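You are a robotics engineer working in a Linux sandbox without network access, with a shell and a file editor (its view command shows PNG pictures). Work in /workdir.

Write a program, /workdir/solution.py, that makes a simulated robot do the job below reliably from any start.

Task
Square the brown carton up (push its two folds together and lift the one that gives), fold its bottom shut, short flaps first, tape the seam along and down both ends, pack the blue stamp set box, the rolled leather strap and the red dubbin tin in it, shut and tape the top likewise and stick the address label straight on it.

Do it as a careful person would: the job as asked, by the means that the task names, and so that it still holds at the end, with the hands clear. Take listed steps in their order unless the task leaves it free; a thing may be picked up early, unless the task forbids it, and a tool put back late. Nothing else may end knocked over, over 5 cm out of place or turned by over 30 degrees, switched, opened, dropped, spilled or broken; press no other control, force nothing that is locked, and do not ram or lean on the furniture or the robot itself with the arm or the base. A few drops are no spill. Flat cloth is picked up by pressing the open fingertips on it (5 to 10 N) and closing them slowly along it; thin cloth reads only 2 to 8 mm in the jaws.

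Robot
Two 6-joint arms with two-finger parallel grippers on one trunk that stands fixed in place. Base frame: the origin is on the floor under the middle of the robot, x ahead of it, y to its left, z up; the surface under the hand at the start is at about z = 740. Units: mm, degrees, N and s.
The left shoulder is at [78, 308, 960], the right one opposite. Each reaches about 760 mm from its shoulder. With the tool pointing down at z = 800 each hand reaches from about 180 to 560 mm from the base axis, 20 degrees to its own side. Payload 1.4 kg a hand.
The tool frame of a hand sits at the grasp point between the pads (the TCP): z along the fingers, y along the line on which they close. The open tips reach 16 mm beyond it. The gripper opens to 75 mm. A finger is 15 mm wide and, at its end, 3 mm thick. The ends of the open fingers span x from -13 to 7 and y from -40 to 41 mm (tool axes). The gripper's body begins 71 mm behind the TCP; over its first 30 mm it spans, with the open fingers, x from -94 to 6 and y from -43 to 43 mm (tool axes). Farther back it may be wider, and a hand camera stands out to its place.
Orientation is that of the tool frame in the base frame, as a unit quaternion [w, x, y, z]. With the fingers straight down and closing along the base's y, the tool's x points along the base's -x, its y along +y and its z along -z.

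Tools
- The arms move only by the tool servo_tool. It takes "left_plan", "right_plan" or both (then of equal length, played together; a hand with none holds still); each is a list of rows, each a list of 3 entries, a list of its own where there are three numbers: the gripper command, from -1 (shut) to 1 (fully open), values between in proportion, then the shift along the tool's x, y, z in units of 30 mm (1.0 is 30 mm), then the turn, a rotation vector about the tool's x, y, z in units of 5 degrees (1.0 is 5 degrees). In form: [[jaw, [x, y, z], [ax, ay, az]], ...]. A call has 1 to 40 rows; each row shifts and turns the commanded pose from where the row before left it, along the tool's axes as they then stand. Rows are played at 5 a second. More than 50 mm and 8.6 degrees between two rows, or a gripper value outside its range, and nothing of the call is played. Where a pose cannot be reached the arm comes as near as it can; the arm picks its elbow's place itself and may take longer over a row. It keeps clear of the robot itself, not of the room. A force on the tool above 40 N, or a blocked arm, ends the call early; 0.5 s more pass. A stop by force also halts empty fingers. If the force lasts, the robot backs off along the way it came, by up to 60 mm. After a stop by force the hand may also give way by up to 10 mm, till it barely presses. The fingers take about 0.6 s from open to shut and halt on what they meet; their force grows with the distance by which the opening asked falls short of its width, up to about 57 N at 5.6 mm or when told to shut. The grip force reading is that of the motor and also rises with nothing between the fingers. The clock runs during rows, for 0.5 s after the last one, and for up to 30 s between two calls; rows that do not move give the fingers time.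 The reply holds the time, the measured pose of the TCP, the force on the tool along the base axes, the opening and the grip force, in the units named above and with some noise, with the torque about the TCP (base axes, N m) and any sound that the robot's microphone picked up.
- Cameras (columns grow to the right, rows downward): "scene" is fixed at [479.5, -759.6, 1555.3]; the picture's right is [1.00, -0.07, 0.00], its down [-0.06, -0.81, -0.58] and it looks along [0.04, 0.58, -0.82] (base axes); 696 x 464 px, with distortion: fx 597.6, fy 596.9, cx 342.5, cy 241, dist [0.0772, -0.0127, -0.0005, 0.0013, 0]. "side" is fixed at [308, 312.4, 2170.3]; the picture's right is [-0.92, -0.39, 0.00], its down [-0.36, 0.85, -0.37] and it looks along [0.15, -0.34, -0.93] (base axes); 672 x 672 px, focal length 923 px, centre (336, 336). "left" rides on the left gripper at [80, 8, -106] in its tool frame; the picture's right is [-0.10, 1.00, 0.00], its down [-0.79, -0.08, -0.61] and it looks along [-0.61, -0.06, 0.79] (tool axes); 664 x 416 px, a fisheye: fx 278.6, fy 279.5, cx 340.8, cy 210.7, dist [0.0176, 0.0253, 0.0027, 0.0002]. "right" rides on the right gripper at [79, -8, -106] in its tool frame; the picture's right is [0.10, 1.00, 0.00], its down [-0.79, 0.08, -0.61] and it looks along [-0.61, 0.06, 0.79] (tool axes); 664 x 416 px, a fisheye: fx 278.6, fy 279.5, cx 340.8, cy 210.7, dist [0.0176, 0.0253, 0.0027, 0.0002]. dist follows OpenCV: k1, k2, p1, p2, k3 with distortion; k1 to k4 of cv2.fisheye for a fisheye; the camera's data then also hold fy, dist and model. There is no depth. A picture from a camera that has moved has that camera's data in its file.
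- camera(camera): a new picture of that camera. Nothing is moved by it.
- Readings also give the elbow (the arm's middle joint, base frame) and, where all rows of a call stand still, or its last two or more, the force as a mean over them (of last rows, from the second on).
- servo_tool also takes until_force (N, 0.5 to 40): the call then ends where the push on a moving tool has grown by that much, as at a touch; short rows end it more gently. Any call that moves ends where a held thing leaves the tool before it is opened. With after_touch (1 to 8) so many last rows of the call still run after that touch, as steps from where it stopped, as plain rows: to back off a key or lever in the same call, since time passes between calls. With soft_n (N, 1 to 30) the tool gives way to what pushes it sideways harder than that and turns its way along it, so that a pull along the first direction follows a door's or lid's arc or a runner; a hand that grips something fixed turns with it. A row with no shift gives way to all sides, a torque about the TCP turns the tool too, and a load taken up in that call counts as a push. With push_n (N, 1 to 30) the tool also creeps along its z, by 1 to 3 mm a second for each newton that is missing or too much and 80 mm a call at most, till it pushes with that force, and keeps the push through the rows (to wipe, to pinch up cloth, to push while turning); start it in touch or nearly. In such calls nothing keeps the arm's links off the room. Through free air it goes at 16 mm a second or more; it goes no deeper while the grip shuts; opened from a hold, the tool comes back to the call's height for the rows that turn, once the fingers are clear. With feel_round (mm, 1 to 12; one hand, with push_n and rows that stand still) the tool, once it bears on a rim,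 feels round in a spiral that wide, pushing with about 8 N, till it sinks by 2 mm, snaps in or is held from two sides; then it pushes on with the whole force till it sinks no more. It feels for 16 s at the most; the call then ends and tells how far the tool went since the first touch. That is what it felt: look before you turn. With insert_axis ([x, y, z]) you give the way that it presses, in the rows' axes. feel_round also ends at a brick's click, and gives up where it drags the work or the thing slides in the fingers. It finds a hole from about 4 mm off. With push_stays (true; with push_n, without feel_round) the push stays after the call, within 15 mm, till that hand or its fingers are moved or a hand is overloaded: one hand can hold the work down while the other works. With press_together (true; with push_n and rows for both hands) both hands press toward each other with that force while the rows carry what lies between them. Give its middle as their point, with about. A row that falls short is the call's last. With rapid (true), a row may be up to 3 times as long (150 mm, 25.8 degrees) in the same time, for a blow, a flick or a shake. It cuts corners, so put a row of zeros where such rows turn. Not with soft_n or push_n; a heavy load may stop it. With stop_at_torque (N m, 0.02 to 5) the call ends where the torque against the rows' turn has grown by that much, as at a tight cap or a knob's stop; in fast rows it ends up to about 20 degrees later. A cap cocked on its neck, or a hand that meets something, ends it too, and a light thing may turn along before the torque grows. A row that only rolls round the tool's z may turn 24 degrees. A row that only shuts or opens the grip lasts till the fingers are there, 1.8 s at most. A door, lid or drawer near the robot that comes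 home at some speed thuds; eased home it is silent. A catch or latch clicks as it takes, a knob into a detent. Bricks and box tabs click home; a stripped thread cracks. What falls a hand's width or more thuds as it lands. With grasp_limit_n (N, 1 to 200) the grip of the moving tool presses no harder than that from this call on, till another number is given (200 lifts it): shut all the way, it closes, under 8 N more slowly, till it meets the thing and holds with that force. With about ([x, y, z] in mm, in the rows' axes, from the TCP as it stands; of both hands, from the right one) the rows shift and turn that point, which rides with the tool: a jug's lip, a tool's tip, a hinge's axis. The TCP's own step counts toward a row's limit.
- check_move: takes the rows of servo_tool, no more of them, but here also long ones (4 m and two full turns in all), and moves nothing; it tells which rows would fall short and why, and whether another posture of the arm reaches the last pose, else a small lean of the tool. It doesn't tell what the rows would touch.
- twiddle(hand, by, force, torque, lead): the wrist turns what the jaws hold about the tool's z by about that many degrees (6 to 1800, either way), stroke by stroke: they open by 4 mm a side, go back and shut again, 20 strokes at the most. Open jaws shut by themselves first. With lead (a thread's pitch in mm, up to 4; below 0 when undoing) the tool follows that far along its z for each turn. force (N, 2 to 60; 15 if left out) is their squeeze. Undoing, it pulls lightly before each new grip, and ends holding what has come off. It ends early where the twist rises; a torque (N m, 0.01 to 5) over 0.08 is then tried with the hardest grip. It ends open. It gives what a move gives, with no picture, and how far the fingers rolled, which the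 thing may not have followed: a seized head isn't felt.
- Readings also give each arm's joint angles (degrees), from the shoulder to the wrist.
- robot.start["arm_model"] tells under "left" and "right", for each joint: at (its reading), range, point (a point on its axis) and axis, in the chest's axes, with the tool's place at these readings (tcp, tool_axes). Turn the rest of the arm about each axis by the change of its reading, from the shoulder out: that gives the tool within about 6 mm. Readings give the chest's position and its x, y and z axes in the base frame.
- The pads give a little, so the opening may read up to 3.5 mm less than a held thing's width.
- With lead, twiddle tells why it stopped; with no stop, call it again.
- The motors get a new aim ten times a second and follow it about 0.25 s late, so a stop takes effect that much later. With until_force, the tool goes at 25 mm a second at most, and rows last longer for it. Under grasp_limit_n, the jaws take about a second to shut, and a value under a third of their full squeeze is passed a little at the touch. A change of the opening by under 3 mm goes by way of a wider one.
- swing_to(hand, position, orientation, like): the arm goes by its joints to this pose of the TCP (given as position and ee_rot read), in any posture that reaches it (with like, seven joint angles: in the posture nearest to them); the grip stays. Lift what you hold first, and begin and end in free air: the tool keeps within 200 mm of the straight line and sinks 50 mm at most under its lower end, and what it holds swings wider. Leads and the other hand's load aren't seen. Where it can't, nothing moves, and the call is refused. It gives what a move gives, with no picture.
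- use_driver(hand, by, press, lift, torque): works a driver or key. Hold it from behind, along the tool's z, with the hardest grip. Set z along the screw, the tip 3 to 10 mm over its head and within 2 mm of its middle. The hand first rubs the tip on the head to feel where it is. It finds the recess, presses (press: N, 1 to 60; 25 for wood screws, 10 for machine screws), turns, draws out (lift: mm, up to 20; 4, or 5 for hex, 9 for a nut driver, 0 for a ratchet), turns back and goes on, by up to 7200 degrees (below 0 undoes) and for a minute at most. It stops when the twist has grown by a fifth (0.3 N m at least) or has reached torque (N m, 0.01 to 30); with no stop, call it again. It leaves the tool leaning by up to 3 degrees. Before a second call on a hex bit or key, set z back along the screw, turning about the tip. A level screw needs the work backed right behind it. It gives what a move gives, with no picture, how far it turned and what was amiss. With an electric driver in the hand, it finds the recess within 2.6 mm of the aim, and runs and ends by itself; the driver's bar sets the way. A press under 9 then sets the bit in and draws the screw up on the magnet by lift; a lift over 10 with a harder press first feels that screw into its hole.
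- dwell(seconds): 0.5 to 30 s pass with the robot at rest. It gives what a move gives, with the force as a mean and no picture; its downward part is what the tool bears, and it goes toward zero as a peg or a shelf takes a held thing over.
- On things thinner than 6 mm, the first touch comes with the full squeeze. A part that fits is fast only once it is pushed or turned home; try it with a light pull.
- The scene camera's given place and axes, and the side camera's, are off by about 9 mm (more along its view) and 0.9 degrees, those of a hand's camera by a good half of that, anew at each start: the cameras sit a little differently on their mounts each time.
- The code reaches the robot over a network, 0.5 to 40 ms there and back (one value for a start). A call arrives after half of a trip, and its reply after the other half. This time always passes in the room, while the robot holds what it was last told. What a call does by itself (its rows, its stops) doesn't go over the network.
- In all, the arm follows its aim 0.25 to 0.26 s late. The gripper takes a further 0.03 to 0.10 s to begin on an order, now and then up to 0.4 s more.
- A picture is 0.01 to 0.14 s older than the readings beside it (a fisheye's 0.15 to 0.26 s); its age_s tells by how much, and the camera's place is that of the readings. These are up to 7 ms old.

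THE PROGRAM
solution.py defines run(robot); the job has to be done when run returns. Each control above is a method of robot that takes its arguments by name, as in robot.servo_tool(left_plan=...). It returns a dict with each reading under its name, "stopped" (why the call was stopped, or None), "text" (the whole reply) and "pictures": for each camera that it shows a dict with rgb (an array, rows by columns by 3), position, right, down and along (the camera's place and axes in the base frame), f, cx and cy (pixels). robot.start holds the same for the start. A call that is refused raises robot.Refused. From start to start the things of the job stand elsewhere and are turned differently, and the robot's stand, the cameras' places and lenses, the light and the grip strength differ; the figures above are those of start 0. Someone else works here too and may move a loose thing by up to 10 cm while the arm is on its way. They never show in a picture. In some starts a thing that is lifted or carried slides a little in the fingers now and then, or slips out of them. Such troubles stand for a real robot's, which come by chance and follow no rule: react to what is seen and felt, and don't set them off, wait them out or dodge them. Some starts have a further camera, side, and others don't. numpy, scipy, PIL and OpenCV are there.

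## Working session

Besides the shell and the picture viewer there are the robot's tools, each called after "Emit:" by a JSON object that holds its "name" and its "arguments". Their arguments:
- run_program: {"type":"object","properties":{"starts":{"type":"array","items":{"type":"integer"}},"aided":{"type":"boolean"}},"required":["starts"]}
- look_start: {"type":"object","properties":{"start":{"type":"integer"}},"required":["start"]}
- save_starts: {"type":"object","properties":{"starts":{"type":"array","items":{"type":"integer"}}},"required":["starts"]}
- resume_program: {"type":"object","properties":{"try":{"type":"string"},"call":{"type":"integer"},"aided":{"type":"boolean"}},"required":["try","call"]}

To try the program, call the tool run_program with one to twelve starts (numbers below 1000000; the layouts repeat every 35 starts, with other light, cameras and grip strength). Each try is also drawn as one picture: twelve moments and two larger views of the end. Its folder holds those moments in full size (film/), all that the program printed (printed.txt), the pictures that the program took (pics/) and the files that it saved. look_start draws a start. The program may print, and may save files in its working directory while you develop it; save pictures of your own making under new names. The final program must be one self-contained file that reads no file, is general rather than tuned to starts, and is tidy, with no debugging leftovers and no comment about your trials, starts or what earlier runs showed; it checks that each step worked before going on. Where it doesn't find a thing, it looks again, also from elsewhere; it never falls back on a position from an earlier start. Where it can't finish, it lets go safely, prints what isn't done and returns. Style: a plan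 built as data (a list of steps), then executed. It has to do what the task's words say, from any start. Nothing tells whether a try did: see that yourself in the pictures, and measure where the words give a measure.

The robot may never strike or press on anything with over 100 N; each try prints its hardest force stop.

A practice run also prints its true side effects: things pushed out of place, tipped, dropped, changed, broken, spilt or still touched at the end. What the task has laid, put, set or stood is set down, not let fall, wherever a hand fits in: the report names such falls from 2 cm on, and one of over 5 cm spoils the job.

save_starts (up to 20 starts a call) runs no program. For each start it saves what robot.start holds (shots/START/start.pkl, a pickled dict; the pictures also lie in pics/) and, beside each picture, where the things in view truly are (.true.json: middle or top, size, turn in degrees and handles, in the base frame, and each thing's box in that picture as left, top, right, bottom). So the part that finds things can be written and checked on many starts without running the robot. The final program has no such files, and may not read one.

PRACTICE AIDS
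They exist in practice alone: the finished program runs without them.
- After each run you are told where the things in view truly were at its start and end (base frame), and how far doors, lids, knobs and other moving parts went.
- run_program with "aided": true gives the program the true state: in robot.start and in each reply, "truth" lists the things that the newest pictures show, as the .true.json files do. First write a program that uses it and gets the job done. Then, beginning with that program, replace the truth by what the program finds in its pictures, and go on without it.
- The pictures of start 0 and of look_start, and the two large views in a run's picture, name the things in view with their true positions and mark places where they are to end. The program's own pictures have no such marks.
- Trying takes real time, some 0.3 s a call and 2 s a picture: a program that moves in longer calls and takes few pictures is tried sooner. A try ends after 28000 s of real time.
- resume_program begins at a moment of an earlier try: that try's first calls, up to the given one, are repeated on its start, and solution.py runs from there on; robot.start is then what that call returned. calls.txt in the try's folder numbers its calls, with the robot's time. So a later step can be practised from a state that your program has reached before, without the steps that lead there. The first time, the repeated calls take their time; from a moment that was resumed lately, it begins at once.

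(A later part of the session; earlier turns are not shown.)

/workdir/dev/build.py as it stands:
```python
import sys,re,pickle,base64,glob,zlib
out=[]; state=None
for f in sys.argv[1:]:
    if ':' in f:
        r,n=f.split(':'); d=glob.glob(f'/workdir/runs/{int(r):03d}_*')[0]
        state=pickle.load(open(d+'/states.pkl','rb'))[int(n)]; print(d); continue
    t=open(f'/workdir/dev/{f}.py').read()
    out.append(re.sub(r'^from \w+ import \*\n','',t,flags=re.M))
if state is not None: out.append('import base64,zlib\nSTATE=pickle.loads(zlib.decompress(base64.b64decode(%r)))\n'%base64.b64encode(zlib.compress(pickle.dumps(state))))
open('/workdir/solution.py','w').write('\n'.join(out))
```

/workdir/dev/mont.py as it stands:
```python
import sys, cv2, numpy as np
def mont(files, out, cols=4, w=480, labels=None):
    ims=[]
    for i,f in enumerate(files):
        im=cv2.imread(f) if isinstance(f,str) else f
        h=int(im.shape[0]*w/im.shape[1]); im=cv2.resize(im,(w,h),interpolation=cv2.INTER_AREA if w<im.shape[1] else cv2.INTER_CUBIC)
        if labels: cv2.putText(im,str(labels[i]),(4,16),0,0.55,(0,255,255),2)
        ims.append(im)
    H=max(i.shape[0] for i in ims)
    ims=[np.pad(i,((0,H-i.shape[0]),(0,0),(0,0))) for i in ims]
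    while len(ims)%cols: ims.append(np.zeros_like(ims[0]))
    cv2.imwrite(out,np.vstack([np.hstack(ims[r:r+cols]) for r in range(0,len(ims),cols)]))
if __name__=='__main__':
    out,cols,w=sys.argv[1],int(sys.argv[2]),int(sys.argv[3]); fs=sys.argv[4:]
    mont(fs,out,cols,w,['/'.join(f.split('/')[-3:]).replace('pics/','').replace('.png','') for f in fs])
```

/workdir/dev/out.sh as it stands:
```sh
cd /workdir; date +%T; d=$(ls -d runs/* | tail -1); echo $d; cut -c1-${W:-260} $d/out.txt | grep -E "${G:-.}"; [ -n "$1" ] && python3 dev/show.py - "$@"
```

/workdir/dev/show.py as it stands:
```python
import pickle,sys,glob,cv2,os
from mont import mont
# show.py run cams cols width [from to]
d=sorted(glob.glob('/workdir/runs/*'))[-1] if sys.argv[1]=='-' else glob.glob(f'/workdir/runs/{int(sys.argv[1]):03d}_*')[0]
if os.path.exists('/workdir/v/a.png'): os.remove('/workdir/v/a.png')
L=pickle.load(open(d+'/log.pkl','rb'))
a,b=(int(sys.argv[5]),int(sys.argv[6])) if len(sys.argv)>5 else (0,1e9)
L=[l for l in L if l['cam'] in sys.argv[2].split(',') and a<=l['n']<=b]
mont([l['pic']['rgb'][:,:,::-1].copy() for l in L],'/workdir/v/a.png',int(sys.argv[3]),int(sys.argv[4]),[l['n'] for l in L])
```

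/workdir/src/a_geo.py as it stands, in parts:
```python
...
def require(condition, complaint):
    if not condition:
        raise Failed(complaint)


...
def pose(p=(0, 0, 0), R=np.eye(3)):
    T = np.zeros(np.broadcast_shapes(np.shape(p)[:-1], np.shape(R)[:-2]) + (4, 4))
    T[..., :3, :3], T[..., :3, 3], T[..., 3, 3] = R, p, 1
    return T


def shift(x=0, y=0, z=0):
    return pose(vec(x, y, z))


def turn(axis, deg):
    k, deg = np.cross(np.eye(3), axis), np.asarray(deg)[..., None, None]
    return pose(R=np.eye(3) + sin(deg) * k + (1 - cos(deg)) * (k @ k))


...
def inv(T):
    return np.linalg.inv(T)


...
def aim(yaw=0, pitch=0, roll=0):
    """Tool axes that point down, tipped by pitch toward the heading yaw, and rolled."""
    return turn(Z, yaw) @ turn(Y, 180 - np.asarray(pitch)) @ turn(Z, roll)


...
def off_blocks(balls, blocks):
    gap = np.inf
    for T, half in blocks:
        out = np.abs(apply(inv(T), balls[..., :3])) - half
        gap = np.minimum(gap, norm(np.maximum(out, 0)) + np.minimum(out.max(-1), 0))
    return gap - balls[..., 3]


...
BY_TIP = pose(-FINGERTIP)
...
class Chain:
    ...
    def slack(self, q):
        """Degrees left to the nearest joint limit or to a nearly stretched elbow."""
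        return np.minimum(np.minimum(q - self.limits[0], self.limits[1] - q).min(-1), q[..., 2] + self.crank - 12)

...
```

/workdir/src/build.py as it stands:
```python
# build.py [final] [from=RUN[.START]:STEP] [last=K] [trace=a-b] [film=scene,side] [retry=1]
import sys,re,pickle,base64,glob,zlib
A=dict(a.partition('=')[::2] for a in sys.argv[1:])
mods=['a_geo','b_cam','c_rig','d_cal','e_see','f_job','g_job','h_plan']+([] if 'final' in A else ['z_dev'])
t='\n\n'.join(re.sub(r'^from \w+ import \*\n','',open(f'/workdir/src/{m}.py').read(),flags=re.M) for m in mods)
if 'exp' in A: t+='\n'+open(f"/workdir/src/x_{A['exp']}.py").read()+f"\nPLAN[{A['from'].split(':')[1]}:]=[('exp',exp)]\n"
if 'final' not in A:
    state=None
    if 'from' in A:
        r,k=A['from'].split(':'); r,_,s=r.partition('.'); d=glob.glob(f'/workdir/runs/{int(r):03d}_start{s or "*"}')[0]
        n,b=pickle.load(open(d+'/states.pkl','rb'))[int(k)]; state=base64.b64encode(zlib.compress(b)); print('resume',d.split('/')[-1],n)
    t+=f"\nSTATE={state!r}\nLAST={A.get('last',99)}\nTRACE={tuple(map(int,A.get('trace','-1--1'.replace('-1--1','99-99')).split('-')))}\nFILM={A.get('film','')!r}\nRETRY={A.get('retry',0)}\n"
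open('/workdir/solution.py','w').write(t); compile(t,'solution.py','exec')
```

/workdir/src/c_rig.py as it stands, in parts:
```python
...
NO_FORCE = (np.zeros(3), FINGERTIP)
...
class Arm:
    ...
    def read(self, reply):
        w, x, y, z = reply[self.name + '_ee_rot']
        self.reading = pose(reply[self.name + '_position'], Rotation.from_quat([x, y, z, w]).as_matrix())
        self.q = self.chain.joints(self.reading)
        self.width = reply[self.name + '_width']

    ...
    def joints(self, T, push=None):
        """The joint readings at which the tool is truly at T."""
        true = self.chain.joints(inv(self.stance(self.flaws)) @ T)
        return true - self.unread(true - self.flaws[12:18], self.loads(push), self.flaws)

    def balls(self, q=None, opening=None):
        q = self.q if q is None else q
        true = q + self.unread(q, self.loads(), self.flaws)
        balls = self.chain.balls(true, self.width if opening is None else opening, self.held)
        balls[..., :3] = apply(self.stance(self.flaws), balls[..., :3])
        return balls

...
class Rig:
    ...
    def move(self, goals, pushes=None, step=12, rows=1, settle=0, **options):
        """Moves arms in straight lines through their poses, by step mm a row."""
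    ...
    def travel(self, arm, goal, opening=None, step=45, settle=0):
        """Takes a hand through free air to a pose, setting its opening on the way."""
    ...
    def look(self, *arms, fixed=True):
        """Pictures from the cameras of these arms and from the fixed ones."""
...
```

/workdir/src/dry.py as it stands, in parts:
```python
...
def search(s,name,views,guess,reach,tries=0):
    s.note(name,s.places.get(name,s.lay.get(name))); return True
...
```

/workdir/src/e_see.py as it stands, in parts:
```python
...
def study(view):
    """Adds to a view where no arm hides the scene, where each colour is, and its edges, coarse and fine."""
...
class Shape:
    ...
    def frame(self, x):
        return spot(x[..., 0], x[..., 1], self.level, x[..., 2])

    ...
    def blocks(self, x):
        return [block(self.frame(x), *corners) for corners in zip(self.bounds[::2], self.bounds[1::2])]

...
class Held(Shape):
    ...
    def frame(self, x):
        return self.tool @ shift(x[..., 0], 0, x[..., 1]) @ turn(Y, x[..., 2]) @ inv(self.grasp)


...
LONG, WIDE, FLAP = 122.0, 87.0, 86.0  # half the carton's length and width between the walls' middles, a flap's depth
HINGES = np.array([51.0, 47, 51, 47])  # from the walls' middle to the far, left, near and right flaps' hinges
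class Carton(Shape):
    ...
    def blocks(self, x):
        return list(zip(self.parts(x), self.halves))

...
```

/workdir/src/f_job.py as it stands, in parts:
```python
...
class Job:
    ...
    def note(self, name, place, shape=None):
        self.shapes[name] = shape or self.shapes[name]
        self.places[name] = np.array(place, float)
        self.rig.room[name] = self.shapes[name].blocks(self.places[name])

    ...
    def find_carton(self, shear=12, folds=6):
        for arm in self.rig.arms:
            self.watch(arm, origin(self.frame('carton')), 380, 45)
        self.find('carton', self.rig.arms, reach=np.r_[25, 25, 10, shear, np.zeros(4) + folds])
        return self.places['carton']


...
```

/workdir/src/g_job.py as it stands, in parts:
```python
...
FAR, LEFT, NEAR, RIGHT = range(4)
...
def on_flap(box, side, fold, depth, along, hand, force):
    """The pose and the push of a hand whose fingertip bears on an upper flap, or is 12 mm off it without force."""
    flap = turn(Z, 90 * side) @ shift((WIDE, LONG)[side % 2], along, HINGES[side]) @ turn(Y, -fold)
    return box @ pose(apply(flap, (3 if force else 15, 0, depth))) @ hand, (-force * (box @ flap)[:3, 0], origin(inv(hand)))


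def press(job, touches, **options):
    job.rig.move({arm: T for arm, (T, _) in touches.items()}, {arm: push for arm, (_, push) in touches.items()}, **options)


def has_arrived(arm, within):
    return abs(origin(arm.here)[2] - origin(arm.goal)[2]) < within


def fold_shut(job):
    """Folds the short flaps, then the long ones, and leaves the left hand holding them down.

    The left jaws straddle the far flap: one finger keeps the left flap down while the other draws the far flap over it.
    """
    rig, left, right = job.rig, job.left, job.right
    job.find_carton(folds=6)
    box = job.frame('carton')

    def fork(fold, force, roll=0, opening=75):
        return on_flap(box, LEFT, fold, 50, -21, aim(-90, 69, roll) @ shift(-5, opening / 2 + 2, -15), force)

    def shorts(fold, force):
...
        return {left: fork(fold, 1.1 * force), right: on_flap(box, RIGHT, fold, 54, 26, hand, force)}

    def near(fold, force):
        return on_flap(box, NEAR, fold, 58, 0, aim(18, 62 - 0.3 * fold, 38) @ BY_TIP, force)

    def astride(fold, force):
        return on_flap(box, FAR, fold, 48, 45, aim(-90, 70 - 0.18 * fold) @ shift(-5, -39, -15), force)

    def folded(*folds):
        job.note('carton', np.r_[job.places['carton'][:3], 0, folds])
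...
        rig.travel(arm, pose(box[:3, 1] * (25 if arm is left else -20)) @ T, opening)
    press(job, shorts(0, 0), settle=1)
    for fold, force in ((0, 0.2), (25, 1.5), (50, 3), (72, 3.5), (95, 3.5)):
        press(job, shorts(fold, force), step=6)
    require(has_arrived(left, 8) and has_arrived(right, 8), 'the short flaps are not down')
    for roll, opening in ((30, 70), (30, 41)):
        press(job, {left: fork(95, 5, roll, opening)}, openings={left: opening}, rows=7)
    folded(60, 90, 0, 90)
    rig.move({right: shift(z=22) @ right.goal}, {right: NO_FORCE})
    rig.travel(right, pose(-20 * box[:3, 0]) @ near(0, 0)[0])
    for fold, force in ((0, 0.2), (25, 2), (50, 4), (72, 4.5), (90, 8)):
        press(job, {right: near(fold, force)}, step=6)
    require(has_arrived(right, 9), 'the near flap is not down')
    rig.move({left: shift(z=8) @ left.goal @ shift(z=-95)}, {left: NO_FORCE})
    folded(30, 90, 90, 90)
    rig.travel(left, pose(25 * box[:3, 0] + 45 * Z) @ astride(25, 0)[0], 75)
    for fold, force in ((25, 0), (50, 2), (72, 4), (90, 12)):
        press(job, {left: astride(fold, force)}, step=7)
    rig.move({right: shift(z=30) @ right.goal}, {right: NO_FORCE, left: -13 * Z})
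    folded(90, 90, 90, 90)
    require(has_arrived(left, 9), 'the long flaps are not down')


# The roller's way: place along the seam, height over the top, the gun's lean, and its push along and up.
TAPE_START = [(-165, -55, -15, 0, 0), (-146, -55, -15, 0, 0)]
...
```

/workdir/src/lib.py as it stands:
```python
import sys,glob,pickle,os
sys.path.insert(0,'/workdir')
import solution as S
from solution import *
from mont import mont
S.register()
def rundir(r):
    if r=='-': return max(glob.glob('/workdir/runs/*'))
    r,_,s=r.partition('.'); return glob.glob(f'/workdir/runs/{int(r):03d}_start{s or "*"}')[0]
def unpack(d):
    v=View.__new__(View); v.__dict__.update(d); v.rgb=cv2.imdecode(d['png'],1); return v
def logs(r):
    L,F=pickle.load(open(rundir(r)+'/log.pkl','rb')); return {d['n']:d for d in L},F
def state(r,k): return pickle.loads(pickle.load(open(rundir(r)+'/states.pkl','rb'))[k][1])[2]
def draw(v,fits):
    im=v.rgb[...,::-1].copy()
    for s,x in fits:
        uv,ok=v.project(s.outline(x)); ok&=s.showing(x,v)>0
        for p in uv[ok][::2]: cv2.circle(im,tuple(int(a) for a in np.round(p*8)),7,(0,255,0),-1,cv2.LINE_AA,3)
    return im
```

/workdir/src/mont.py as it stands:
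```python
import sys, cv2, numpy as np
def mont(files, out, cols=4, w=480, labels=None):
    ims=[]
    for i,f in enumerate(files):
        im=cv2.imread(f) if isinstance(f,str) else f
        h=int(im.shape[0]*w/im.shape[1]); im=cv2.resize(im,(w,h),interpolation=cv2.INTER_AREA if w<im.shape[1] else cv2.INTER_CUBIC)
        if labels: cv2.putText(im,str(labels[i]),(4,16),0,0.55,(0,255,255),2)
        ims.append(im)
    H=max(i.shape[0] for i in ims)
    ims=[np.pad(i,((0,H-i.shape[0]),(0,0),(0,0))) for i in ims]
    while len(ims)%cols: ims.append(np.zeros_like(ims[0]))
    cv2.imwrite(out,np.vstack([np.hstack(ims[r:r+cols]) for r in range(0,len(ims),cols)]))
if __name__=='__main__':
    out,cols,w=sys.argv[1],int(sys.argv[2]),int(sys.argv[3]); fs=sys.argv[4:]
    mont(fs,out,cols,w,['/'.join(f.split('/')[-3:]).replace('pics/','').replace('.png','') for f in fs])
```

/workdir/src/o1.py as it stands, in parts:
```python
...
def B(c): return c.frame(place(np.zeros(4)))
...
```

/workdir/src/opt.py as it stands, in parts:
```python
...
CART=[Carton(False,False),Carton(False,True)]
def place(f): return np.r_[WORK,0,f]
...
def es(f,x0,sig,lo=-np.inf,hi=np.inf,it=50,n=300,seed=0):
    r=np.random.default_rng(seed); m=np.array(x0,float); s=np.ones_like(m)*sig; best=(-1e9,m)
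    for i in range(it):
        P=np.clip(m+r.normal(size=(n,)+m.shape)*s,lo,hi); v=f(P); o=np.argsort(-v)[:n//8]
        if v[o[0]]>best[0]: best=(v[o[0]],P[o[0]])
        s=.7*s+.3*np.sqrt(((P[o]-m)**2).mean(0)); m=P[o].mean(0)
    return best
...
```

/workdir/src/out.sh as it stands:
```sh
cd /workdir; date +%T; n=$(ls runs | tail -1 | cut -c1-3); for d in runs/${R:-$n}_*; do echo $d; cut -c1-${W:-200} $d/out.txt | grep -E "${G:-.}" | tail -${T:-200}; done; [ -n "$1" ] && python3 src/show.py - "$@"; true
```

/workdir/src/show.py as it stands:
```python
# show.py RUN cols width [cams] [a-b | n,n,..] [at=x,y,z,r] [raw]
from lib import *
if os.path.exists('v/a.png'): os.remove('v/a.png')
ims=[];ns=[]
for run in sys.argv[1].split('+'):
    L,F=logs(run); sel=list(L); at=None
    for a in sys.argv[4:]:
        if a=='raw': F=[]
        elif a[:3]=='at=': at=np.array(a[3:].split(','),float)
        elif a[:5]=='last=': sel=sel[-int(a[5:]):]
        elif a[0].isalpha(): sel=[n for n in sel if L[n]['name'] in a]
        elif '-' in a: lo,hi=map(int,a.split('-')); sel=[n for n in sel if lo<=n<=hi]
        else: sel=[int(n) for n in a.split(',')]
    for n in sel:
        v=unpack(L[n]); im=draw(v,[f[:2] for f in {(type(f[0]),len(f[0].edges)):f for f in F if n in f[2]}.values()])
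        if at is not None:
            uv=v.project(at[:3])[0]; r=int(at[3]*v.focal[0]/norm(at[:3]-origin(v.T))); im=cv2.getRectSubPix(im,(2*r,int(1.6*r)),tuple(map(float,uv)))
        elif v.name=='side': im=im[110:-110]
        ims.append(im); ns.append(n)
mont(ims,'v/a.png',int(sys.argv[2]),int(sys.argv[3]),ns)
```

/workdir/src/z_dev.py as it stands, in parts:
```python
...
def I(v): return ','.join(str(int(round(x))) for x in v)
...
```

```bash
cd /workdir; sh src/out.sh
```

```text
20:52:42
runs/036_start1
  see 151 carton 483,-226,29,1,0,1,1,2 ev 58,0  | 400,-264,876 y-60 t90 lw=86
    154 press l e0,1,1,0,0,0 F-2,3,0 w75 r e-1,3,-2,1,1,0 F4,-2,1 w0 | 400,-264,876 y-60 t90 lw=86
    158 press l e1,0,2,0,0,0 F-2,3,0 w75 r e0,-1,0,0,0,0 F4,-2,1 w0 | 400,-264,876 y-60 t90 lbf=2 lw=85
    161 press l e0,1,2,0,1,0 F-4,6,2 w75 r e7,-8,1,-2,-3,0 F5,-5,2 w0 | 401,-264,876 y-60 t90 lbf=20 lw=85 rbf=13
    164 press l e0,1,3,-1,0,0 F-5,6,4 w75 r e13,-13,0,-5,-4,0 F5,-7,6 w0 | 402,-263,876 y-60 t90 lbf=43 lw=85 rbf=28
    167 press l e1,0,6,-1,0,1 F-3,8,6 w75 r e15,-10,3,-3,-5,0 F1,-7,10 w0 | 404,-262,876 y-60 t90 babf=-3 batf=3 fbf=-3 lbf=63 lw=85 rbf=60
    170 press l e-1,1,0,0,1,1 F2,0,5 w75 r e1,1,1,0,0,0 F-1,1,5 w0 | 405,-264,876 y-60 t90 batf=2 lbf=92 lw=87 rbf=100
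    173 press l e-2,4,-8,0,4,2 F3,-2,3 w72 | 399,-268,876 y-60 t90 babf=13 lbf=106 lw=87 rbf=100
    176 press l e6,7,2,0,0,2 F4,-1,6 w42 | 388,-279,876 y-57 t90 babf=14 lbf=93 lw=88 rbf=101
    179 fold_shut r e-1,1,-2,0,0,1 F2,-1,0 w0 | 388,-279,876 y-57 t90 babf=14 lbf=93 lw=88 rbf=86
    183 press r e-4,3,-1,1,1,0 F-6,-2,2 w0 | 392,-277,876 y-57 t90 babf=15 fbf=9 ftf=4 lbf=94 lw=88 rbf=86
    186 press r e-1,0,-2,0,1,-1 F-6,-4,2 w0 | 404,-279,876 y-53 t90 babf=15 fbf=25 lbf=94 lw=88 rbf=86
    189 press r e-3,2,-1,0,1,0 F-6,-2,4 w0 | 404,-279,876 y-53 t90 babf=15 fbf=48 lbf=94 lw=88 rbf=86
    192 press r e-4,2,-1,1,1,0 F-5,-2,6 w0 | 404,-279,876 y-53 t90 babf=15 fbf=71 lbf=94 lw=88 rbf=88
    195 press r e-6,2,-1,0,2,-1 F-4,-2,13 w0 | 403,-280,876 y-53 t90 babf=15 fbf=90 ftf=2 lbf=94 lw=88 rbf=90
    198 fold_shut l e1,-2,3,0,-1,0 F1,-2,-1 w41 | 403,-279,876 y-49 t90 babf=4 fbf=90 ftf=3 lbf=90 lw=89 rbf=90
    202 press l e1,0,3,0,0,1 F3,-2,1 w75 | 404,-279,876 y-49 t90 babf=4 fbf=90 ftf=3 lbf=90 lw=89 rbf=90
    205 press l e12,3,13,-1,-2,2 F1,5,4 w75 | 403,-279,876 y-49 t90 babf=11 fbf=90 ftf=3 lbf=90 lw=89 rbf=90
    208 press l e18,3,21,-2,-5,3 F-4,9,16 w75 | 403,-279,876 y-49 t90 babf=16 fbf=90 ftf=3 lbf=90 lw=89 rbf=90
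    211 press l e21,3,24,-1,-6,4 F-6,8,27 w75 | 403,-279,876 y-49 t90 babf=18 fbf=90 ftf=3 lbf=90 lw=89 rbf=90
    214 fold_shut r e-4,3,-1,0,1,-1 F-1,0,0 w0 l e24,6,21,0,-7,3 F-4,5,29 w75 | 408,-275,876 y-49 t90 babf=21 batf=4 fbf=59 lbf=88 lw=89 rbf=87
FAIL 216 Failed('the long flaps are not down') ['fold_shut:1215', 'require:22']
```

```bash
cd /workdir; python3 src/show.py 36 3 430 172,178,207,171,177,206 at=470,-200,950,190 raw
```

```text
(no output)
```

View /workdir/v/a.png

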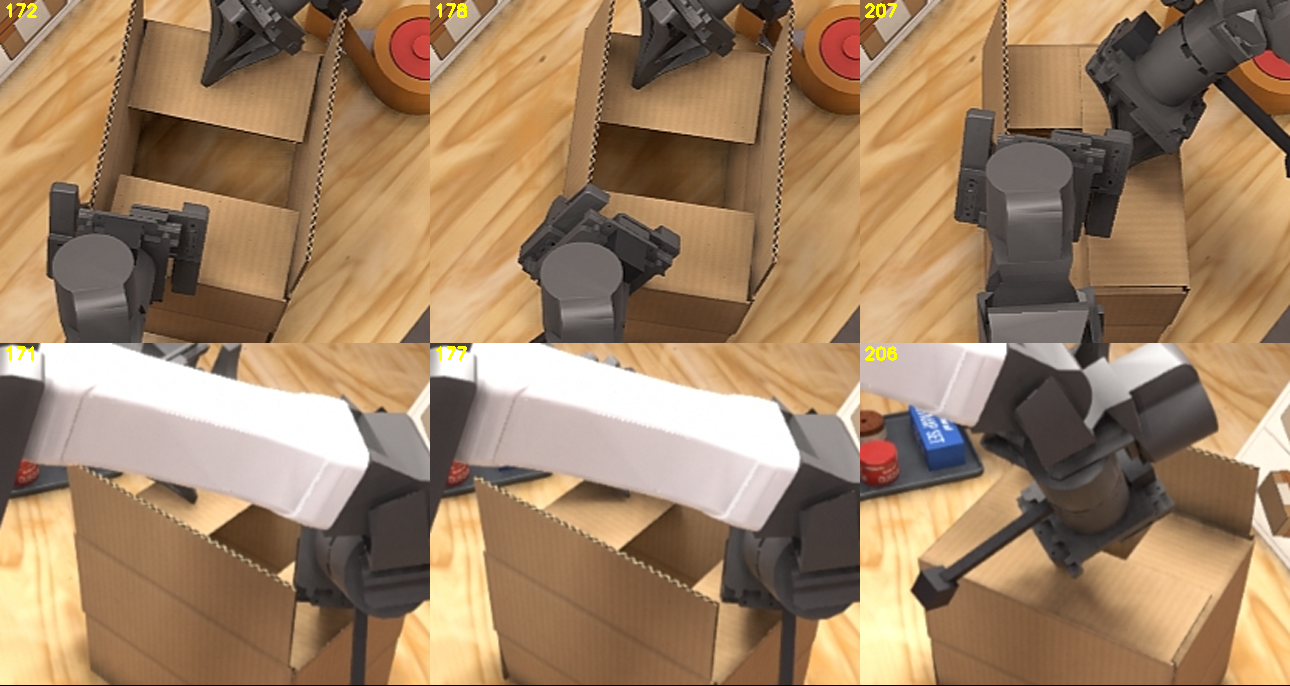

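```bash
cd /workdir; python3 - <<'E'
s=open('src/g_job.py').read()
a=s.index("def fold_shut"); b=s.index("# The roller's way")
s=s[:a]+'''def fold_shut(job):
    """Folds the short flaps, then the long ones, and leaves the left hand holding them down.

    The left jaws straddle the far flap: one finger keeps the left flap down while both bend the far flap over it.
    """
    rig, left, right = job.rig, job.left, job.right
    job.find_carton()
    box = job.frame('carton')

    def fork(fold, force, across=21, opening=75):
        return on_flap(box, LEFT, fold, 47, -across, aim(-90, 71) @ shift(-5, opening / 2 + 2, -15), force)

    def shorts(fold, force):
        hand = aim(28 + 0.17 * fold, 48 + 0.11 * fold, 6) @ BY_TIP
        return {left: fork(fold, force), right: on_flap(box, RIGHT, fold, 50, 30, hand, force)}

    def near(fold, force):
        return on_flap(box, NEAR, fold, 62, -28, aim(18, 62 - 0.3 * fold, 38) @ BY_TIP, force)

    def astride(fold, force):
        return on_flap(box, FAR, fold, 50, 76, aim(-90, 74 - 0.2 * fold) @ shift(-3, -39, -15), force)

    def folded(*folds):
        job.note('carton', np.r_[job.places['carton'][:3], 0, folds])
    for (arm, (T, _)), opening in zip(shorts(0, 0).items(), (75, 0)):
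        rig.travel(arm, pose(box[:3, 1] * (25 if arm is left else -20)) @ T, opening)
    press(job, shorts(0, 0), settle=1)
    for fold, force in ((0, 0.2), (25, 2.5), (50, 4), (72, 4.5), (95, 4)):
        press(job, shorts(fold, force), step=6)
    require(has_arrived(left, 8) and has_arrived(right, 8), 'the short flaps are not down')
    press(job, {left: fork(94, 3.5, WIDE - 7, 10)}, openings={left: 10}, rows=9)
    hinge = box @ shift(WIDE, 0, HINGES[FAR])
    rig.move({left: hinge @ turn(Y, -np.linspace(12, 48, 4)) @ inv(hinge) @ left.goal})
    folded(42, 90, 0, 90)
    rig.move({right: shift(z=22) @ right.goal}, {right: NO_FORCE})
    rig.travel(right, pose(-20 * box[:3, 0]) @ near(0, 0)[0])
    for fold, force in ((0, 0.2), (25, 2), (50, 4), (72, 4.5), (90, 12)):
        press(job, {right: near(fold, force)}, step=6)
    require(has_arrived(right, 9), 'the near flap is not down')
    rig.move({left: shift(z=16) @ left.goal}, {left: NO_FORCE}, openings={left: 36})
    rig.move({left: left.goal @ shift(z=-110)}, step=20)
    folded(20, 90, 90, 90)
    job.search('carton', [study(v) for v in rig.look(left, right)], job.places['carton'], (20, 20, 12, 0, 25, 0, 0, 0))
    box, rest = job.frame('carton'), job.places['carton'][4 + FAR]
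    rig.travel(left, astride(rest, 0)[0] @ shift(z=-70), 75)
    for fold, force in ((rest, 0), (rest + 18, 3), (62, 5), (77, 6), (90, 12)):
        press(job, {left: astride(fold, force)}, step=7)
    rig.move({right: shift(z=30) @ right.goal}, {right: NO_FORCE, left: -13 * Z})
    folded(90, 90, 90, 90)
    require(has_arrived(left, 9), 'the long flaps are not down')


'''+s[b:]
open('src/g_job.py','w').write(s)
E
python3 src/build.py; python3 src/dry.py 1; python3 src/build.py from=34:4 last=5 trace=4-5 film=scene,side
```

```text
1 ok 397 s cpu 7
resume 034_start1 144
```

Emit:
{"name": "resume_program", "arguments": {"try": "034_start1", "call": 144, "aided": true}}

```text
start 1: the program ran to its end; ended at 324 s after 188 calls; force stops 0; side effects: none; picture: runs/037_start1/film.png
truly, at the start (base frame, mm): brown carton middle [424.0, -41.0, 742.0], turned -84.0 degrees; blue stamp set box middle [429.0, 225.0, 762.0], turned -90.0 degrees; brown carton inside top [380.0, -46.0, 828.0], turned -84.0 degrees; rolled leather strap middle [341.0, 268.0, 760.0], turned -90.0 degrees; red dubbin tin middle [341.0, 182.0, 764.0], turned -90.0 degrees; address label middle [537.0, 193.0, 815.0], turned -89.0 degrees; brown carton left bottom flap middle [331.0, -15.0, 749.0], turned to 0.0 degrees (shut 90.0, open 0.0); brown carton front bottom flap middle [331.0, -51.0, 742.0], turned to 0.0 degrees (shut 90.0, open 0.0); brown carton back bottom flap middle [348.0, -220.0, 752.0], turned to 0.0 degrees (shut 90.0, open 0.0); brown carton left wall middle [421.0, -7.0, 749.0], turned to 2.0 degrees (shut 90.0, open 0.0); brown carton right bottom flap middle [355.0, -254.0, 745.0], turned to -0.0 degrees (shut 90.0, open 0.0); brown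 carton back wall middle [441.0, -211.0, 752.0], turned to 178.0 degrees (shut 90.0, open 0.0); brown carton right wall middle [445.0, -246.0, 745.0], turned to 2.0 degrees (shut 90.0, open 0.0); brown carton left top flap middle [510.0, 2.0, 749.0], turned to 0.0 degrees (shut 90.0, open 0.0); brown carton front top flap middle [518.0, -32.0, 742.0], turned to 0.0 degrees (shut 90.0, open 0.0); brown carton back top flap middle [535.0, -201.0, 752.0], turned to 0.0 degrees (shut 90.0, open 0.0)
truly, at the end (base frame, mm): brown carton middle [425.0, -279.0, 876.0], turned -53.0 degrees; blue stamp set box middle [429.0, 225.0, 762.0], turned -90.0 degrees; brown carton inside top [495.0, -227.0, 921.0], turned -53.0 degrees; rolled leather strap middle [341.0, 268.0, 760.0], turned -90.0 degrees; red dubbin tin middle [341.0, 182.0, 764.0], turned -90.0 degrees; address label middle [537.0, 193.0, 815.0], turned -89.0 degrees; brown carton left bottom flap middle [448.0, -167.0, 923.0], turned to 90.0 degrees (shut 90.0, open 0.0); red tape gun middle [405.0, -547.0, 769.0], turned 41.0 degrees; brown carton back bottom flap middle [534.0, -206.0, 927.0], turned to 90.2 degrees (shut 90.0, open 0.0); brown carton left wall middle [424.0, -132.0, 876.0], turned to 87.7 degrees (shut 90.0, open 0.0); brown carton back wall middle [568.0, -180.0, 876.0], turned to 92.3 degrees (shut 90.0, open 0.0); brown carton front bottom flap middle [460.0, -253.0, 927.0], turned to 90.2 degrees (shut 90.0, open 0.0); brown carton right bottom flap middle [545.0, -292.0, 923.0], turned to 90.0 degrees (shut 90.0, open 0.0); brown carton left top flap middle [424.0, -132.0, 787.0], turned to 0.0 degrees (shut 90.0, open 0.0); brown carton back top flap middle [568.0, -181.0, 783.0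], turned to 0.8 degrees (shut 90.0, open 0.0); brown carton right wall middle [569.0, -327.0, 876.0], turned to 87.7 degrees (shut 90.0, open 0.0)
truly, parts that move: brown carton left bottom flap turns from 90 (shut) to 0 (open) degrees: 0 at the start, 0 to 94.6 on the way, 90 at the end; brown carton front bottom flap turns from 90 (shut) to 0 (open) degrees: 0 at the start, -4.9 to 90.3 on the way, 90.2 at the end; brown carton back bottom flap turns from 90 (shut) to 0 (open) degrees: 0 at the start, -2.8 to 90.3 on the way, 90.2 at the end; brown carton left wall turns from 90 (shut) to 0 (open) degrees: 2 at the start, 2 to 88 on the way, 87.7 at the end; brown carton right bottom flap turns from 90 (shut) to 0 (open) degrees: -0 at the start, -0 to 100.5 on the way, 90 at the end; brown carton back wall turns from 90 (shut) to 0 (open) degrees: 178 at the start, 92 to 178 on the way, 92.3 at the end; brown carton right wall turns from 90 (shut) to 0 (open) degrees: 2 at the start, 2 to 88 on the way, 87.7 at the end; brown carton left top flap turns from 90 (shut) to 0 (open) degrees: 0 at the start, 0 to 0 on the way, 0 at the end
```

```bash
cd /workdir; sh src/out.sh
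```

```text
21:01:14
runs/037_start1
  see 151 carton 483,-226,29,1,0,0,1,2 ev 58,0  | 400,-264,876 y-60 t90 lw=86
    154 press l e0,1,1,0,0,0 F-3,2,0 w75 r e-1,3,-2,0,1,0 F4,-2,1 w0 | 400,-264,876 y-60 t90 lw=86
    158 press l e0,0,2,0,0,0 F-2,3,0 w75 r e0,-1,0,0,0,0 F5,-2,1 w0 | 400,-264,876 y-60 t90 lbf=2 lw=85
    161 press l e0,1,1,0,1,0 F-4,7,2 w75 r e5,-7,0,-2,-2,0 F5,-6,2 w0 | 401,-264,876 y-60 t90 lbf=19 lw=85 rbf=14
    164 press l e-1,1,3,-1,0,1 F-5,6,5 w75 r e12,-13,0,-4,-4,-1 F5,-7,6 w0 | 402,-263,876 y-60 t90 lbf=44 lw=85 rbf=27
    167 press l e2,1,4,-1,0,1 F-4,9,7 w75 r e19,-12,2,-4,-6,0 F-1,-8,10 w0 | 405,-261,876 y-60 t90 babf=-2 batf=3 fbf=-4 lbf=63 lw=85 rbf=54
    170 press l e1,1,2,-1,0,1 F0,1,4 w75 r e5,2,3,0,-2,0 F-2,2,5 w0 | 407,-263,876 y-60 t90 batf=3 lbf=90 lw=88 rbf=99
    173 press l e-2,0,1,0,0,0 F-2,0,4 w10 | 401,-269,876 y-59 t90 lbf=91 lw=87 rbf=100
    176 fold_shut l e-3,-4,3,-2,1,-1 F-3,2,10 w10 | 406,-271,876 y-58 t90 babf=39 lbf=94 lw=87 rbf=100
    179 fold_shut r e0,1,-1,0,-1,0 F-2,2,-1 w0 | 407,-271,876 y-58 t90 babf=40 lbf=89 lw=87 rbf=88
    183 press r e0,3,-1,0,0,0 F-1,1,-1 w0 | 407,-271,876 y-58 t90 babf=40 lbf=89 lw=87 rbf=88
    186 press r e2,1,2,0,-1,0 F-4,-2,3 w0 | 424,-269,878 y-55 t90 babf=41 fbf=11 lbf=89 lw=87 rbf=88
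    189 press r e6,4,4,1,-2,0 F-4,-1,6 w0 | 429,-268,877 y-54 t90 babf=41 fbf=35 lbf=89 lw=87 rbf=88
    192 press r e8,6,6,2,-2,0 F0,0,7 w0 | 428,-269,876 y-54 t90 babf=41 fbf=60 lbf=89 lw=87 rbf=88
    195 press r e3,3,0,0,-1,-1 F0,1,10 w0 | 421,-274,876 y-54 t90 babf=41 fbf=90 ftf=3 lbf=89 lw=87 rbf=89
    198 fold_shut l e1,2,3,1,-1,1 F0,1,-2 w37 | 419,-275,876 y-54 t90 babf=22 fbf=90 ftf=5 lbf=90 lw=87 rbf=90
    201 fold_shut l e1,1,1,1,-1,0 F1,-2,0 w36 | 419,-275,876 y-54 t90 babf=22 fbf=90 ftf=5 lbf=90 lw=87 rbf=90
  see 208 carton 499,-225,36,0,24,90,90,90 ev 47,0  | 419,-275,876 y-54 t90 babf=22 fbf=90 ftf=5 lbf=90 lw=87 rbf=90
    210 press l e0,2,0,0,1,0 F-2,3,0 w75 | 419,-275,876 y-54 t90 babf=22 fbf=90 ftf=5 lbf=90 lw=87 rbf=90
    213 press l e2,2,3,0,0,1 F0,3,3 w75 | 418,-277,876 y-54 t90 babf=31 batf=-2 fbf=90 ftf=6 lbf=90 lw=87 rbf=90
    216 press l e6,2,7,-1,-1,1 F0,6,6 w75 | 417,-277,876 y-54 t90 babf=44 batf=-2 fbf=90 ftf=7 lbf=90 lw=87 rbf=90
    219 press l e3,-1,3,0,-1,0 F0,2,7 w75 | 417,-277,876 y-54 t90 babf=70 batf=-2 fbf=90 ftf=7 lbf=90 lw=87 rbf=90
    222 press l e1,0,1,0,0,1 F0,1,14 w75 | 417,-277,876 y-54 t90 babf=90 batf=-2 fbf=90 ftf=7 lbf=90 lw=87 rbf=90
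    225 fold_shut r e0,0,-1,-1,0,-1 F0,1,-1 w0 l e2,0,1,0,0,1 F0,0,15 w75 | 420,-275,876 y-54 t90 babf=90 fbf=90 ftf=4 lbf=90 lw=87 rbf=90
DONE 4 fold the bottom shut call 228 t=234
  see 233 carton 499,-225,36,0,90,90,90,90 ev 42,0  | 420,-275,876 y-54 t90 babf=90 fbf=90 ftf=4 lbf=90 lw=87 rbf=90
  see 238 tape gun 404,-551,41 ev 87,98 
    239 take_gun r e0,4,-2,0,0,0 F0,0,1 w60 | 420,-275,876 y-54 t90 babf=90 fbf=90 ftf=4 lbf=90 lw=87 rbf=90
    244 take_gun r e0,-2,-1,0,0,0 F-1,2,0 w22 | 420,-275,876 y-54 t90 babf=90 fbf=90 ftf=4 lbf=90 lw=87 rbf=90
    247 take_gun r e-1,0,1,0,1,0 F0,0,-6 w22 | 420,-275,876 y-54 t90 babf=90 fbf=90 ftf=4 lbf=90 lw=87 rbf=90
  held 252 [-0.6  1.7  2.3] 40,89
    253 press r e-1,3,0,1,0,1 F4,-2,-3 w22 | 421,-274,876 y-54 t90 babf=90 fbf=90 ftf=4 lbf=90 lw=87 rbf=90
    259 press r e-3,-2,-4,0,1,0 F8,-7,-4 w22 | 421,-274,876 y-54 t90 babf=90 fbf=90 ftf=4 lbf=90 lw=87 rbf=90
    262 heard rip
    262 press r e-4,2,-3,0,1,0 F-1,-1,-6 w22 | 419,-272,878 y-54 t90 babf=90 fbf=90 ftf=4 lbf=90 lw=87 rbf=90
    265 heard rip
    265 press r e-2,1,-2,0,1,0 F-5,2,-6 w22 | 421,-274,876 y-54 t90 babf=90 fbf=90 ftf=3 lbf=90 lw=87 rbf=90
    268 press r e-2,3,-2,0,0,1 F5,-3,-1 w22 | 421,-274,876 y-54 t90 babf=90 fbf=90 ftf=3 lbf=90 lw=87 rbf=90
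    271 press r e3,-5,-2,-2,-1,0 F4,-2,-3 w22 | 421,-274,876 y-54 t90 babf=90 fbf=90 ftf=3 lbf=90 lw=87 rbf=90
    274 press r e6,-9,-6,-4,-2,-1 F5,-3,-1 w22 | 421,-274,876 y-54 t90 babf=90 fbf=90 ftf=3 lbf=90 lw=87 rbf=90
    277 heard rip, rip, rip
    277 press r e1,-3,0,-2,-1,0 F2,-2,2 w22 | 421,-274,876 y-54 t90 babf=90 fbf=90 ftf=3 lbf=90 lw=87 rbf=90
    280 tape_seam l e1,2,2,0,0,0 F-4,2,0 w0 | 421,-274,876 y-54 t90 babf=90 fbf=90 lbf=90 lw=87 rbf=90
    283 tape_seam l e-6,4,1,-1,3,0 F-3,6,22 w0 | 420,-275,876 y-54 t90 babf=90 fbf=90 lbf=90 lw=87 rbf=90
    286 heard rip, rip, rip, rip, rip, rip
    286 press r e-2,-1,-3,-1,0,0 F0,-1,2 w22 | 420,-275,876 y-54 t90 babf=90 fbf=90 lbf=90 lw=87 rbf=90
    289 heard rip
    289 press r e-3,4,-4,0,1,1 F0,0,-2 w22 | 420,-275,876 y-54 t90 babf=90 fbf=90 lbf=90 lw=87 rbf=90
    292 press r e-2,1,-2,0,0,0 F0,0,-3 w22 | 420,-275,876 y-54 t90 babf=90 fbf=90 lbf=90 lw=87 rbf=90
    295 press r e0,0,1,0,0,0 F-1,1,-2 w22 | 420,-275,876 y-54 t90 babf=90 fbf=90 lbf=90 lw=87 rbf=90
    298 heard rip
    298 press r e0,-1,2,0,0,-1 F-3,4,-3 w22 | 421,-278,876 y-54 t90 babf=90 fbf=90 lbf=90 lw=87 rbf=90
    301 heard rip
    301 press r e-1,-3,0,-1,0,-1 F-4,4,-3 w22 | 423,-280,876 y-53 t90 babf=90 fbf=90 lbf=90 lw=87 rbf=90
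    304 heard snap
    304 press r e0,-3,4,1,-1,-1 F-3,4,-6 w22 | 423,-280,876 y-53 t90 babf=90 fbf=90 lbf=90 lw=87 rbf=90
    307 press r e3,1,16,2,-3,-1 F-3,3,-2 w22 | 423,-280,876 y-53 t90 babf=90 fbf=90 lbf=90 lw=87 rbf=90
    310 press r e0,2,6,1,-1,0 F-1,0,-5 w22 | 423,-280,876 y-53 t90 babf=90 fbf=90 lbf=90 lw=87 rbf=90
    313 press r e1,1,5,1,0,0 F-2,-1,-7 w22 | 423,-280,876 y-53 t90 babf=90 fbf=90 lbf=90 lw=87 rbf=90
    316 tape_seam l e2,1,3,0,1,1 F-1,0,0 w0 | 425,-279,876 y-53 t90 babf=90 fbf=90 lbf=90 lw=87 rbf=90
  held 320 [ 0.5  1.7 -1.4] 0,91
    323 lay_gun r e0,-2,1,0,0,1 F-1,-1,-3 w22 | 425,-279,876 y-53 t90 babf=90 fbf=90 lbf=90 lw=87 rbf=90
    326 lay_gun r e-1,-1,-2,-1,0,1 F0,0,0 w60 | 425,-279,876 y-53 t90 babf=90 fbf=90 lbf=90 lw=87 rbf=90
    329 lay_gun r e0,-2,-3,-1,0,1 F1,0,-1 w60 | 425,-279,876 y-53 t90 babf=90 fbf=90 lbf=90 lw=87 rbf=90
DONE 5 tape the bottom call 332 t=324
```

```bash
cd /workdir
python3 src/show.py 37 3 430 330,331,305 at=490,-220,920,210 raw; cp v/a.png v/b.png; python3 src/show.py 37 3 430 205,252,320; python3 -c "
import cv2,numpy as np
cv2.imwrite('v/a.png',np.vstack([cv2.imread('v/b.png'),cv2.imread('v/a.png')]))"
```

```text
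(no output)
```

View /workdir/v/a.png

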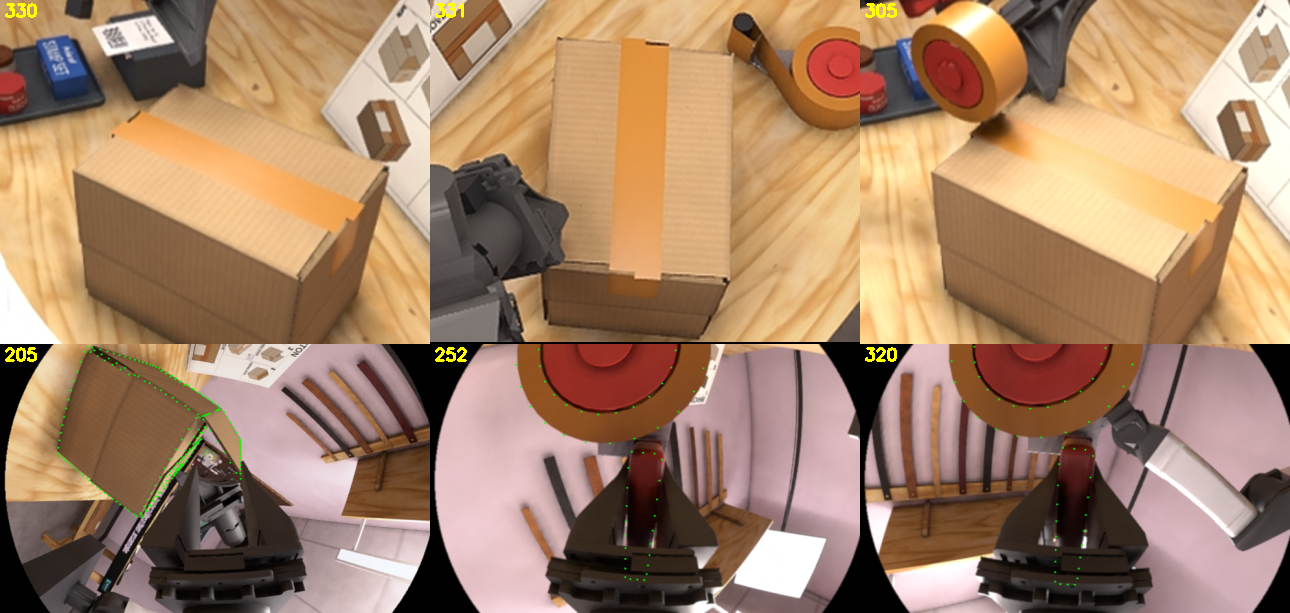

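```bash
cd /workdir; cat > src/o5.py <<'E'
from o1 import *
c=CART[1]; HB={'blue':np.array([(x,y,12,18) for x in(-40,0,40) for y in(-10,10)],float),'round':np.array([(0,0,12,31.)])}
for name,n,s in(('blue',33,0),('round',-33,-30),('round',-33,30)):
    right.held=HB[name]; H=np.array([0,45,95,145,195.])
    def M(P):
        P=P.reshape(len(P),5,5).copy(); P[:,0,0]=n; P[:,0,1]=s; P[:,0,2]=0
        if name=='blue': P[:,0,4]=np.clip(P[:,0,4],-6,6)
        t=np.linspace(0,4,13); i=np.minimum(t.astype(int),3); f=(t-i)[:,None]; Q=P[:,i]*(1-f)+P[:,i+1]*f; h=np.interp(t,range(5),H)
        T=B(c)@shift(Q[...,0],Q[...,1],-17+h)@turn(Y,-Q[...,2])@aim(-90+Q[...,4],Q[...,3])
        q=right.joints(T); b=right.balls(q,58)
        return right.chain.slack(q),off_blocks(b,c.blocks(place([0]*4))[:8]).min(-1),P
    def f(P):
        a,g,P=M(P); return -(np.exp(-np.maximum(a,-50)/5)+np.exp(-g/7)).sum(1)-(np.diff(P,axis=1)**2).sum((1,2))/3000
    x0=np.array([(n*(1-k/4),s*(1-k/4),7*k,0,0) for k in range(5)]).ravel()
    v,P=es(f,x0,7,it=45,n=200); a,g,P=M(P[None]); print(name,round(v,1),'slack',I(a[0]),'gap',I(g[0]),'|',*map(I,P[0]))
E
python3 src/o5.py; python3 src/build.py from=37:6 last=7 trace=6-7 film=scene
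```

```text
blue -0.8 slack 31,35,38,41,40,40,39,38,37,36,33,31,28 gap 7,14,18,21,23,27,34,35,36,37,38,44,51 | 33,0,0,-6,-6 18,6,9,-5,-4 13,8,12,-2,-3 9,8,15,1,-3 8,7,17,2,-4
round -1.1 slack 53,48,43,38,36,33,31,31,32,32,30,27,25 gap 6,13,16,19,20,24,31,33,34,39,43,50,56 | -33,-30,0,12,12 -16,-24,-4,14,14 -9,-22,0,11,15 -4,-20,6,14,14 -2,-19,10,13,13
round -0.6 slack 25,25,24,23,25,27,28,28,28,28,28,27,26 gap 15,19,23,26,29,30,30,31,35,38,44,49,56 | -33,30,0,-18,18 -15,26,3,-16,14 -7,26,9,-9,15 -2,25,13,-5,16 -2,25,18,-2,15
resume 037_start1 332
```

Emit:
{"name": "resume_program", "arguments": {"try": "037_start1", "call": 332, "aided": true}}

```text
start 1: the program ran to its end; ended at 388 s after 51 calls; force stops 0; side effects: none; picture: runs/038_start1/film.png
truly, at the start (base frame, mm): brown carton middle [424.0, -41.0, 742.0], turned -84.0 degrees; blue stamp set box middle [429.0, 225.0, 762.0], turned -90.0 degrees; brown carton inside top [380.0, -46.0, 828.0], turned -84.0 degrees; rolled leather strap middle [341.0, 268.0, 760.0], turned -90.0 degrees; red dubbin tin middle [341.0, 182.0, 764.0], turned -90.0 degrees; address label middle [537.0, 193.0, 815.0], turned -89.0 degrees; brown carton left bottom flap middle [331.0, -15.0, 749.0], turned to 0.0 degrees (shut 90.0, open 0.0); brown carton front bottom flap middle [331.0, -51.0, 742.0], turned to 0.0 degrees (shut 90.0, open 0.0); brown carton back bottom flap middle [348.0, -220.0, 752.0], turned to 0.0 degrees (shut 90.0, open 0.0); brown carton left wall middle [421.0, -7.0, 749.0], turned to 2.0 degrees (shut 90.0, open 0.0); brown carton right bottom flap middle [355.0, -254.0, 745.0], turned to -0.0 degrees (shut 90.0, open 0.0); brown carton back wall middle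 [441.0, -211.0, 752.0], turned to 178.0 degrees (shut 90.0, open 0.0); brown carton right wall middle [445.0, -246.0, 745.0], turned to 2.0 degrees (shut 90.0, open 0.0); brown carton left top flap middle [510.0, 2.0, 749.0], turned to 0.0 degrees (shut 90.0, open 0.0); brown carton front top flap middle [518.0, -32.0, 742.0], turned to 0.0 degrees (shut 90.0, open 0.0); brown carton back top flap middle [535.0, -201.0, 752.0], turned to 0.0 degrees (shut 90.0, open 0.0)
truly, at the end (base frame, mm): brown carton middle [398.0, -269.0, 876.0], turned -59.0 degrees; blue stamp set box middle [429.0, 225.0, 762.0], turned -90.0 degrees; brown carton inside top [472.0, -225.0, 921.0], turned -59.0 degrees; rolled leather strap middle [341.0, 268.0, 760.0], turned -90.0 degrees; red dubbin tin middle [341.0, 182.0, 764.0], turned -90.0 degrees; address label middle [537.0, 193.0, 815.0], turned -89.0 degrees; brown carton front bottom flap middle [435.0, -247.0, 927.0], turned to 90.2 degrees (shut 90.0, open 0.0); brown carton left bottom flap middle [432.0, -161.0, 923.0], turned to 89.9 degrees (shut 90.0, open 0.0); brown carton right bottom flap middle [515.0, -294.0, 923.0], turned to 89.9 degrees (shut 90.0, open 0.0); brown carton back bottom flap middle [513.0, -208.0, 927.0], turned to 90.2 degrees (shut 90.0, open 0.0); brown carton left wall middle [412.0, -123.0, 876.0], turned to 87.7 degrees (shut 90.0, open 0.0); brown carton right wall middle [536.0, -332.0, 876.0], turned to 87.7 degrees (shut 90.0, open 0.0); brown carton back wall middle [550.0, -186.0, 876.0], turned to 92.3 degrees (shut 90.0, open 0.0); brown carton front top flap middle [399.0, -268.0, 783.0], turned to 1.8 degrees (shut 90.0, open 0.0); brown carton left top flap middle [412.0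, -123.0, 787.0], turned to 0.0 degrees (shut 90.0, open 0.0); brown carton right top flap middle [536.0, -332.0, 787.0], turned to -0.0 degrees (shut 90.0, open 0.0)
truly, parts that move: brown carton left bottom flap turns from 90 (shut) to 0 (open) degrees: 0 at the start, 0 to 94.6 on the way, 89.9 at the end; brown carton front bottom flap turns from 90 (shut) to 0 (open) degrees: 0 at the start, -4.9 to 90.3 on the way, 90.2 at the end; brown carton back bottom flap turns from 90 (shut) to 0 (open) degrees: 0 at the start, -2.8 to 90.3 on the way, 90.2 at the end; brown carton left wall turns from 90 (shut) to 0 (open) degrees: 2 at the start, 2 to 88 on the way, 87.7 at the end; brown carton right bottom flap turns from 90 (shut) to 0 (open) degrees: -0 at the start, -0 to 100.5 on the way, 89.9 at the end; brown carton back wall turns from 90 (shut) to 0 (open) degrees: 178 at the start, 92 to 178 on the way, 92.3 at the end; brown carton right wall turns from 90 (shut) to 0 (open) degrees: 2 at the start, 2 to 88 on the way, 87.7 at the end; brown carton left top flap turns from 90 (shut) to 0 (open) degrees: 0 at the start, 0 to 0 on the way, 0 at the end
```

```bash
cd /workdir; sh src/out.sh | sed -E 's/ [a-z]+bf=90//g'
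```

```text
21:11:02
runs/038_start1
    335 turn_over l e1,2,3,0,0,0 F-1,2,2 w60 r e-2,2,-1,1,0,0 F4,-1,-1 w75 | 425,-277,876 y-53 t90 lw=87
    339 turn_over l e0,0,3,0,0,0 F-3,4,2 w60 r e4,-2,0,-1,-1,0 F4,-4,1 w75 | 425,-275,876 y-54 t90 lw=87
    341 turn_over l e0,0,3,0,0,0 F-7,10,3 w60 r e2,-1,0,-1,-1,0 F6,-9,1 w74 | 425,-274,877 y-54 t90 lbf=89 lw=87 rbf=89
    343 turn_over l e-4,8,-10,3,1,0 F-4,7,0 w60 r e-3,5,2,1,0,1 F6,-9,1 w74 | 408,-270,894 y-55 t94 lbf=89 lw=87 rbf=89
    345 turn_over l e5,0,8,-1,-1,-1 F-8,18,11 w60 r e6,0,10,1,-3,0 F5,-12,9 w74 | 400,-270,876 y-59 t90 lbf=89 lw=87 rbf=89
    347 turn_over l e2,-2,6,-1,-2,-1 F2,1,-1 w60 r e3,-1,1,0,-1,-1 F-2,-1,0 w74 | 398,-270,876 y-59 t90 lbf=89 lw=87 rbf=89
    349 turn_over l e0,0,-1,0,0,0 F2,-2,-2 w60 r e0,3,-1,-1,0,0 F-2,2,0 w75 | 398,-269,876 y-59 t90 lbf=89 lw=87 rbf=89
  see 357 carton 505,-220,22,0,1,6,0,-2 ev 16,0 NO | 398,-269,876 y-59 t90 lbf=89 lw=87 rbf=89
  see 357 carton 523,-196,31,0,-4,-1,-4,0 ev 35,0 NO | 398,-269,876 y-59 t90 lbf=89 lw=87 rbf=89
  see 364 carton 505,-213,28,1,4,6,-2,0 ev 23,0 NO | 398,-269,876 y-59 t90 lbf=89 lw=87 rbf=89
  see 364 carton 518,-206,28,1,3,0,3,0 ev 30,0 NO | 398,-269,876 y-59 t90 lbf=89 lw=87 rbf=89
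  see 371 carton 505,-224,20,-2,1,6,0,-1 ev 15,0 NO | 398,-269,876 y-59 t90 lbf=89 lw=87 rbf=89
  see 371 carton 514,-205,29,-1,-9,4,-2,0 ev 37,0 NO | 398,-269,876 y-59 t90 lbf=89 lw=87 rbf=89
  see 378 carton 476,-239,30,7,-3,1,0,-5 ev 16,0 NO | 398,-269,876 y-59 t90 lbf=89 lw=87 rbf=89
  see 378 carton 390,-224,1,-5,1,1,-6,-1 ev 21,0 NO | 398,-269,876 y-59 t90 lbf=89 lw=87 rbf=89
FAIL 378 Failed('the carton is nowhere to be seen') ['turn_over:1082', 'find_carton:948', 'find:934']
```

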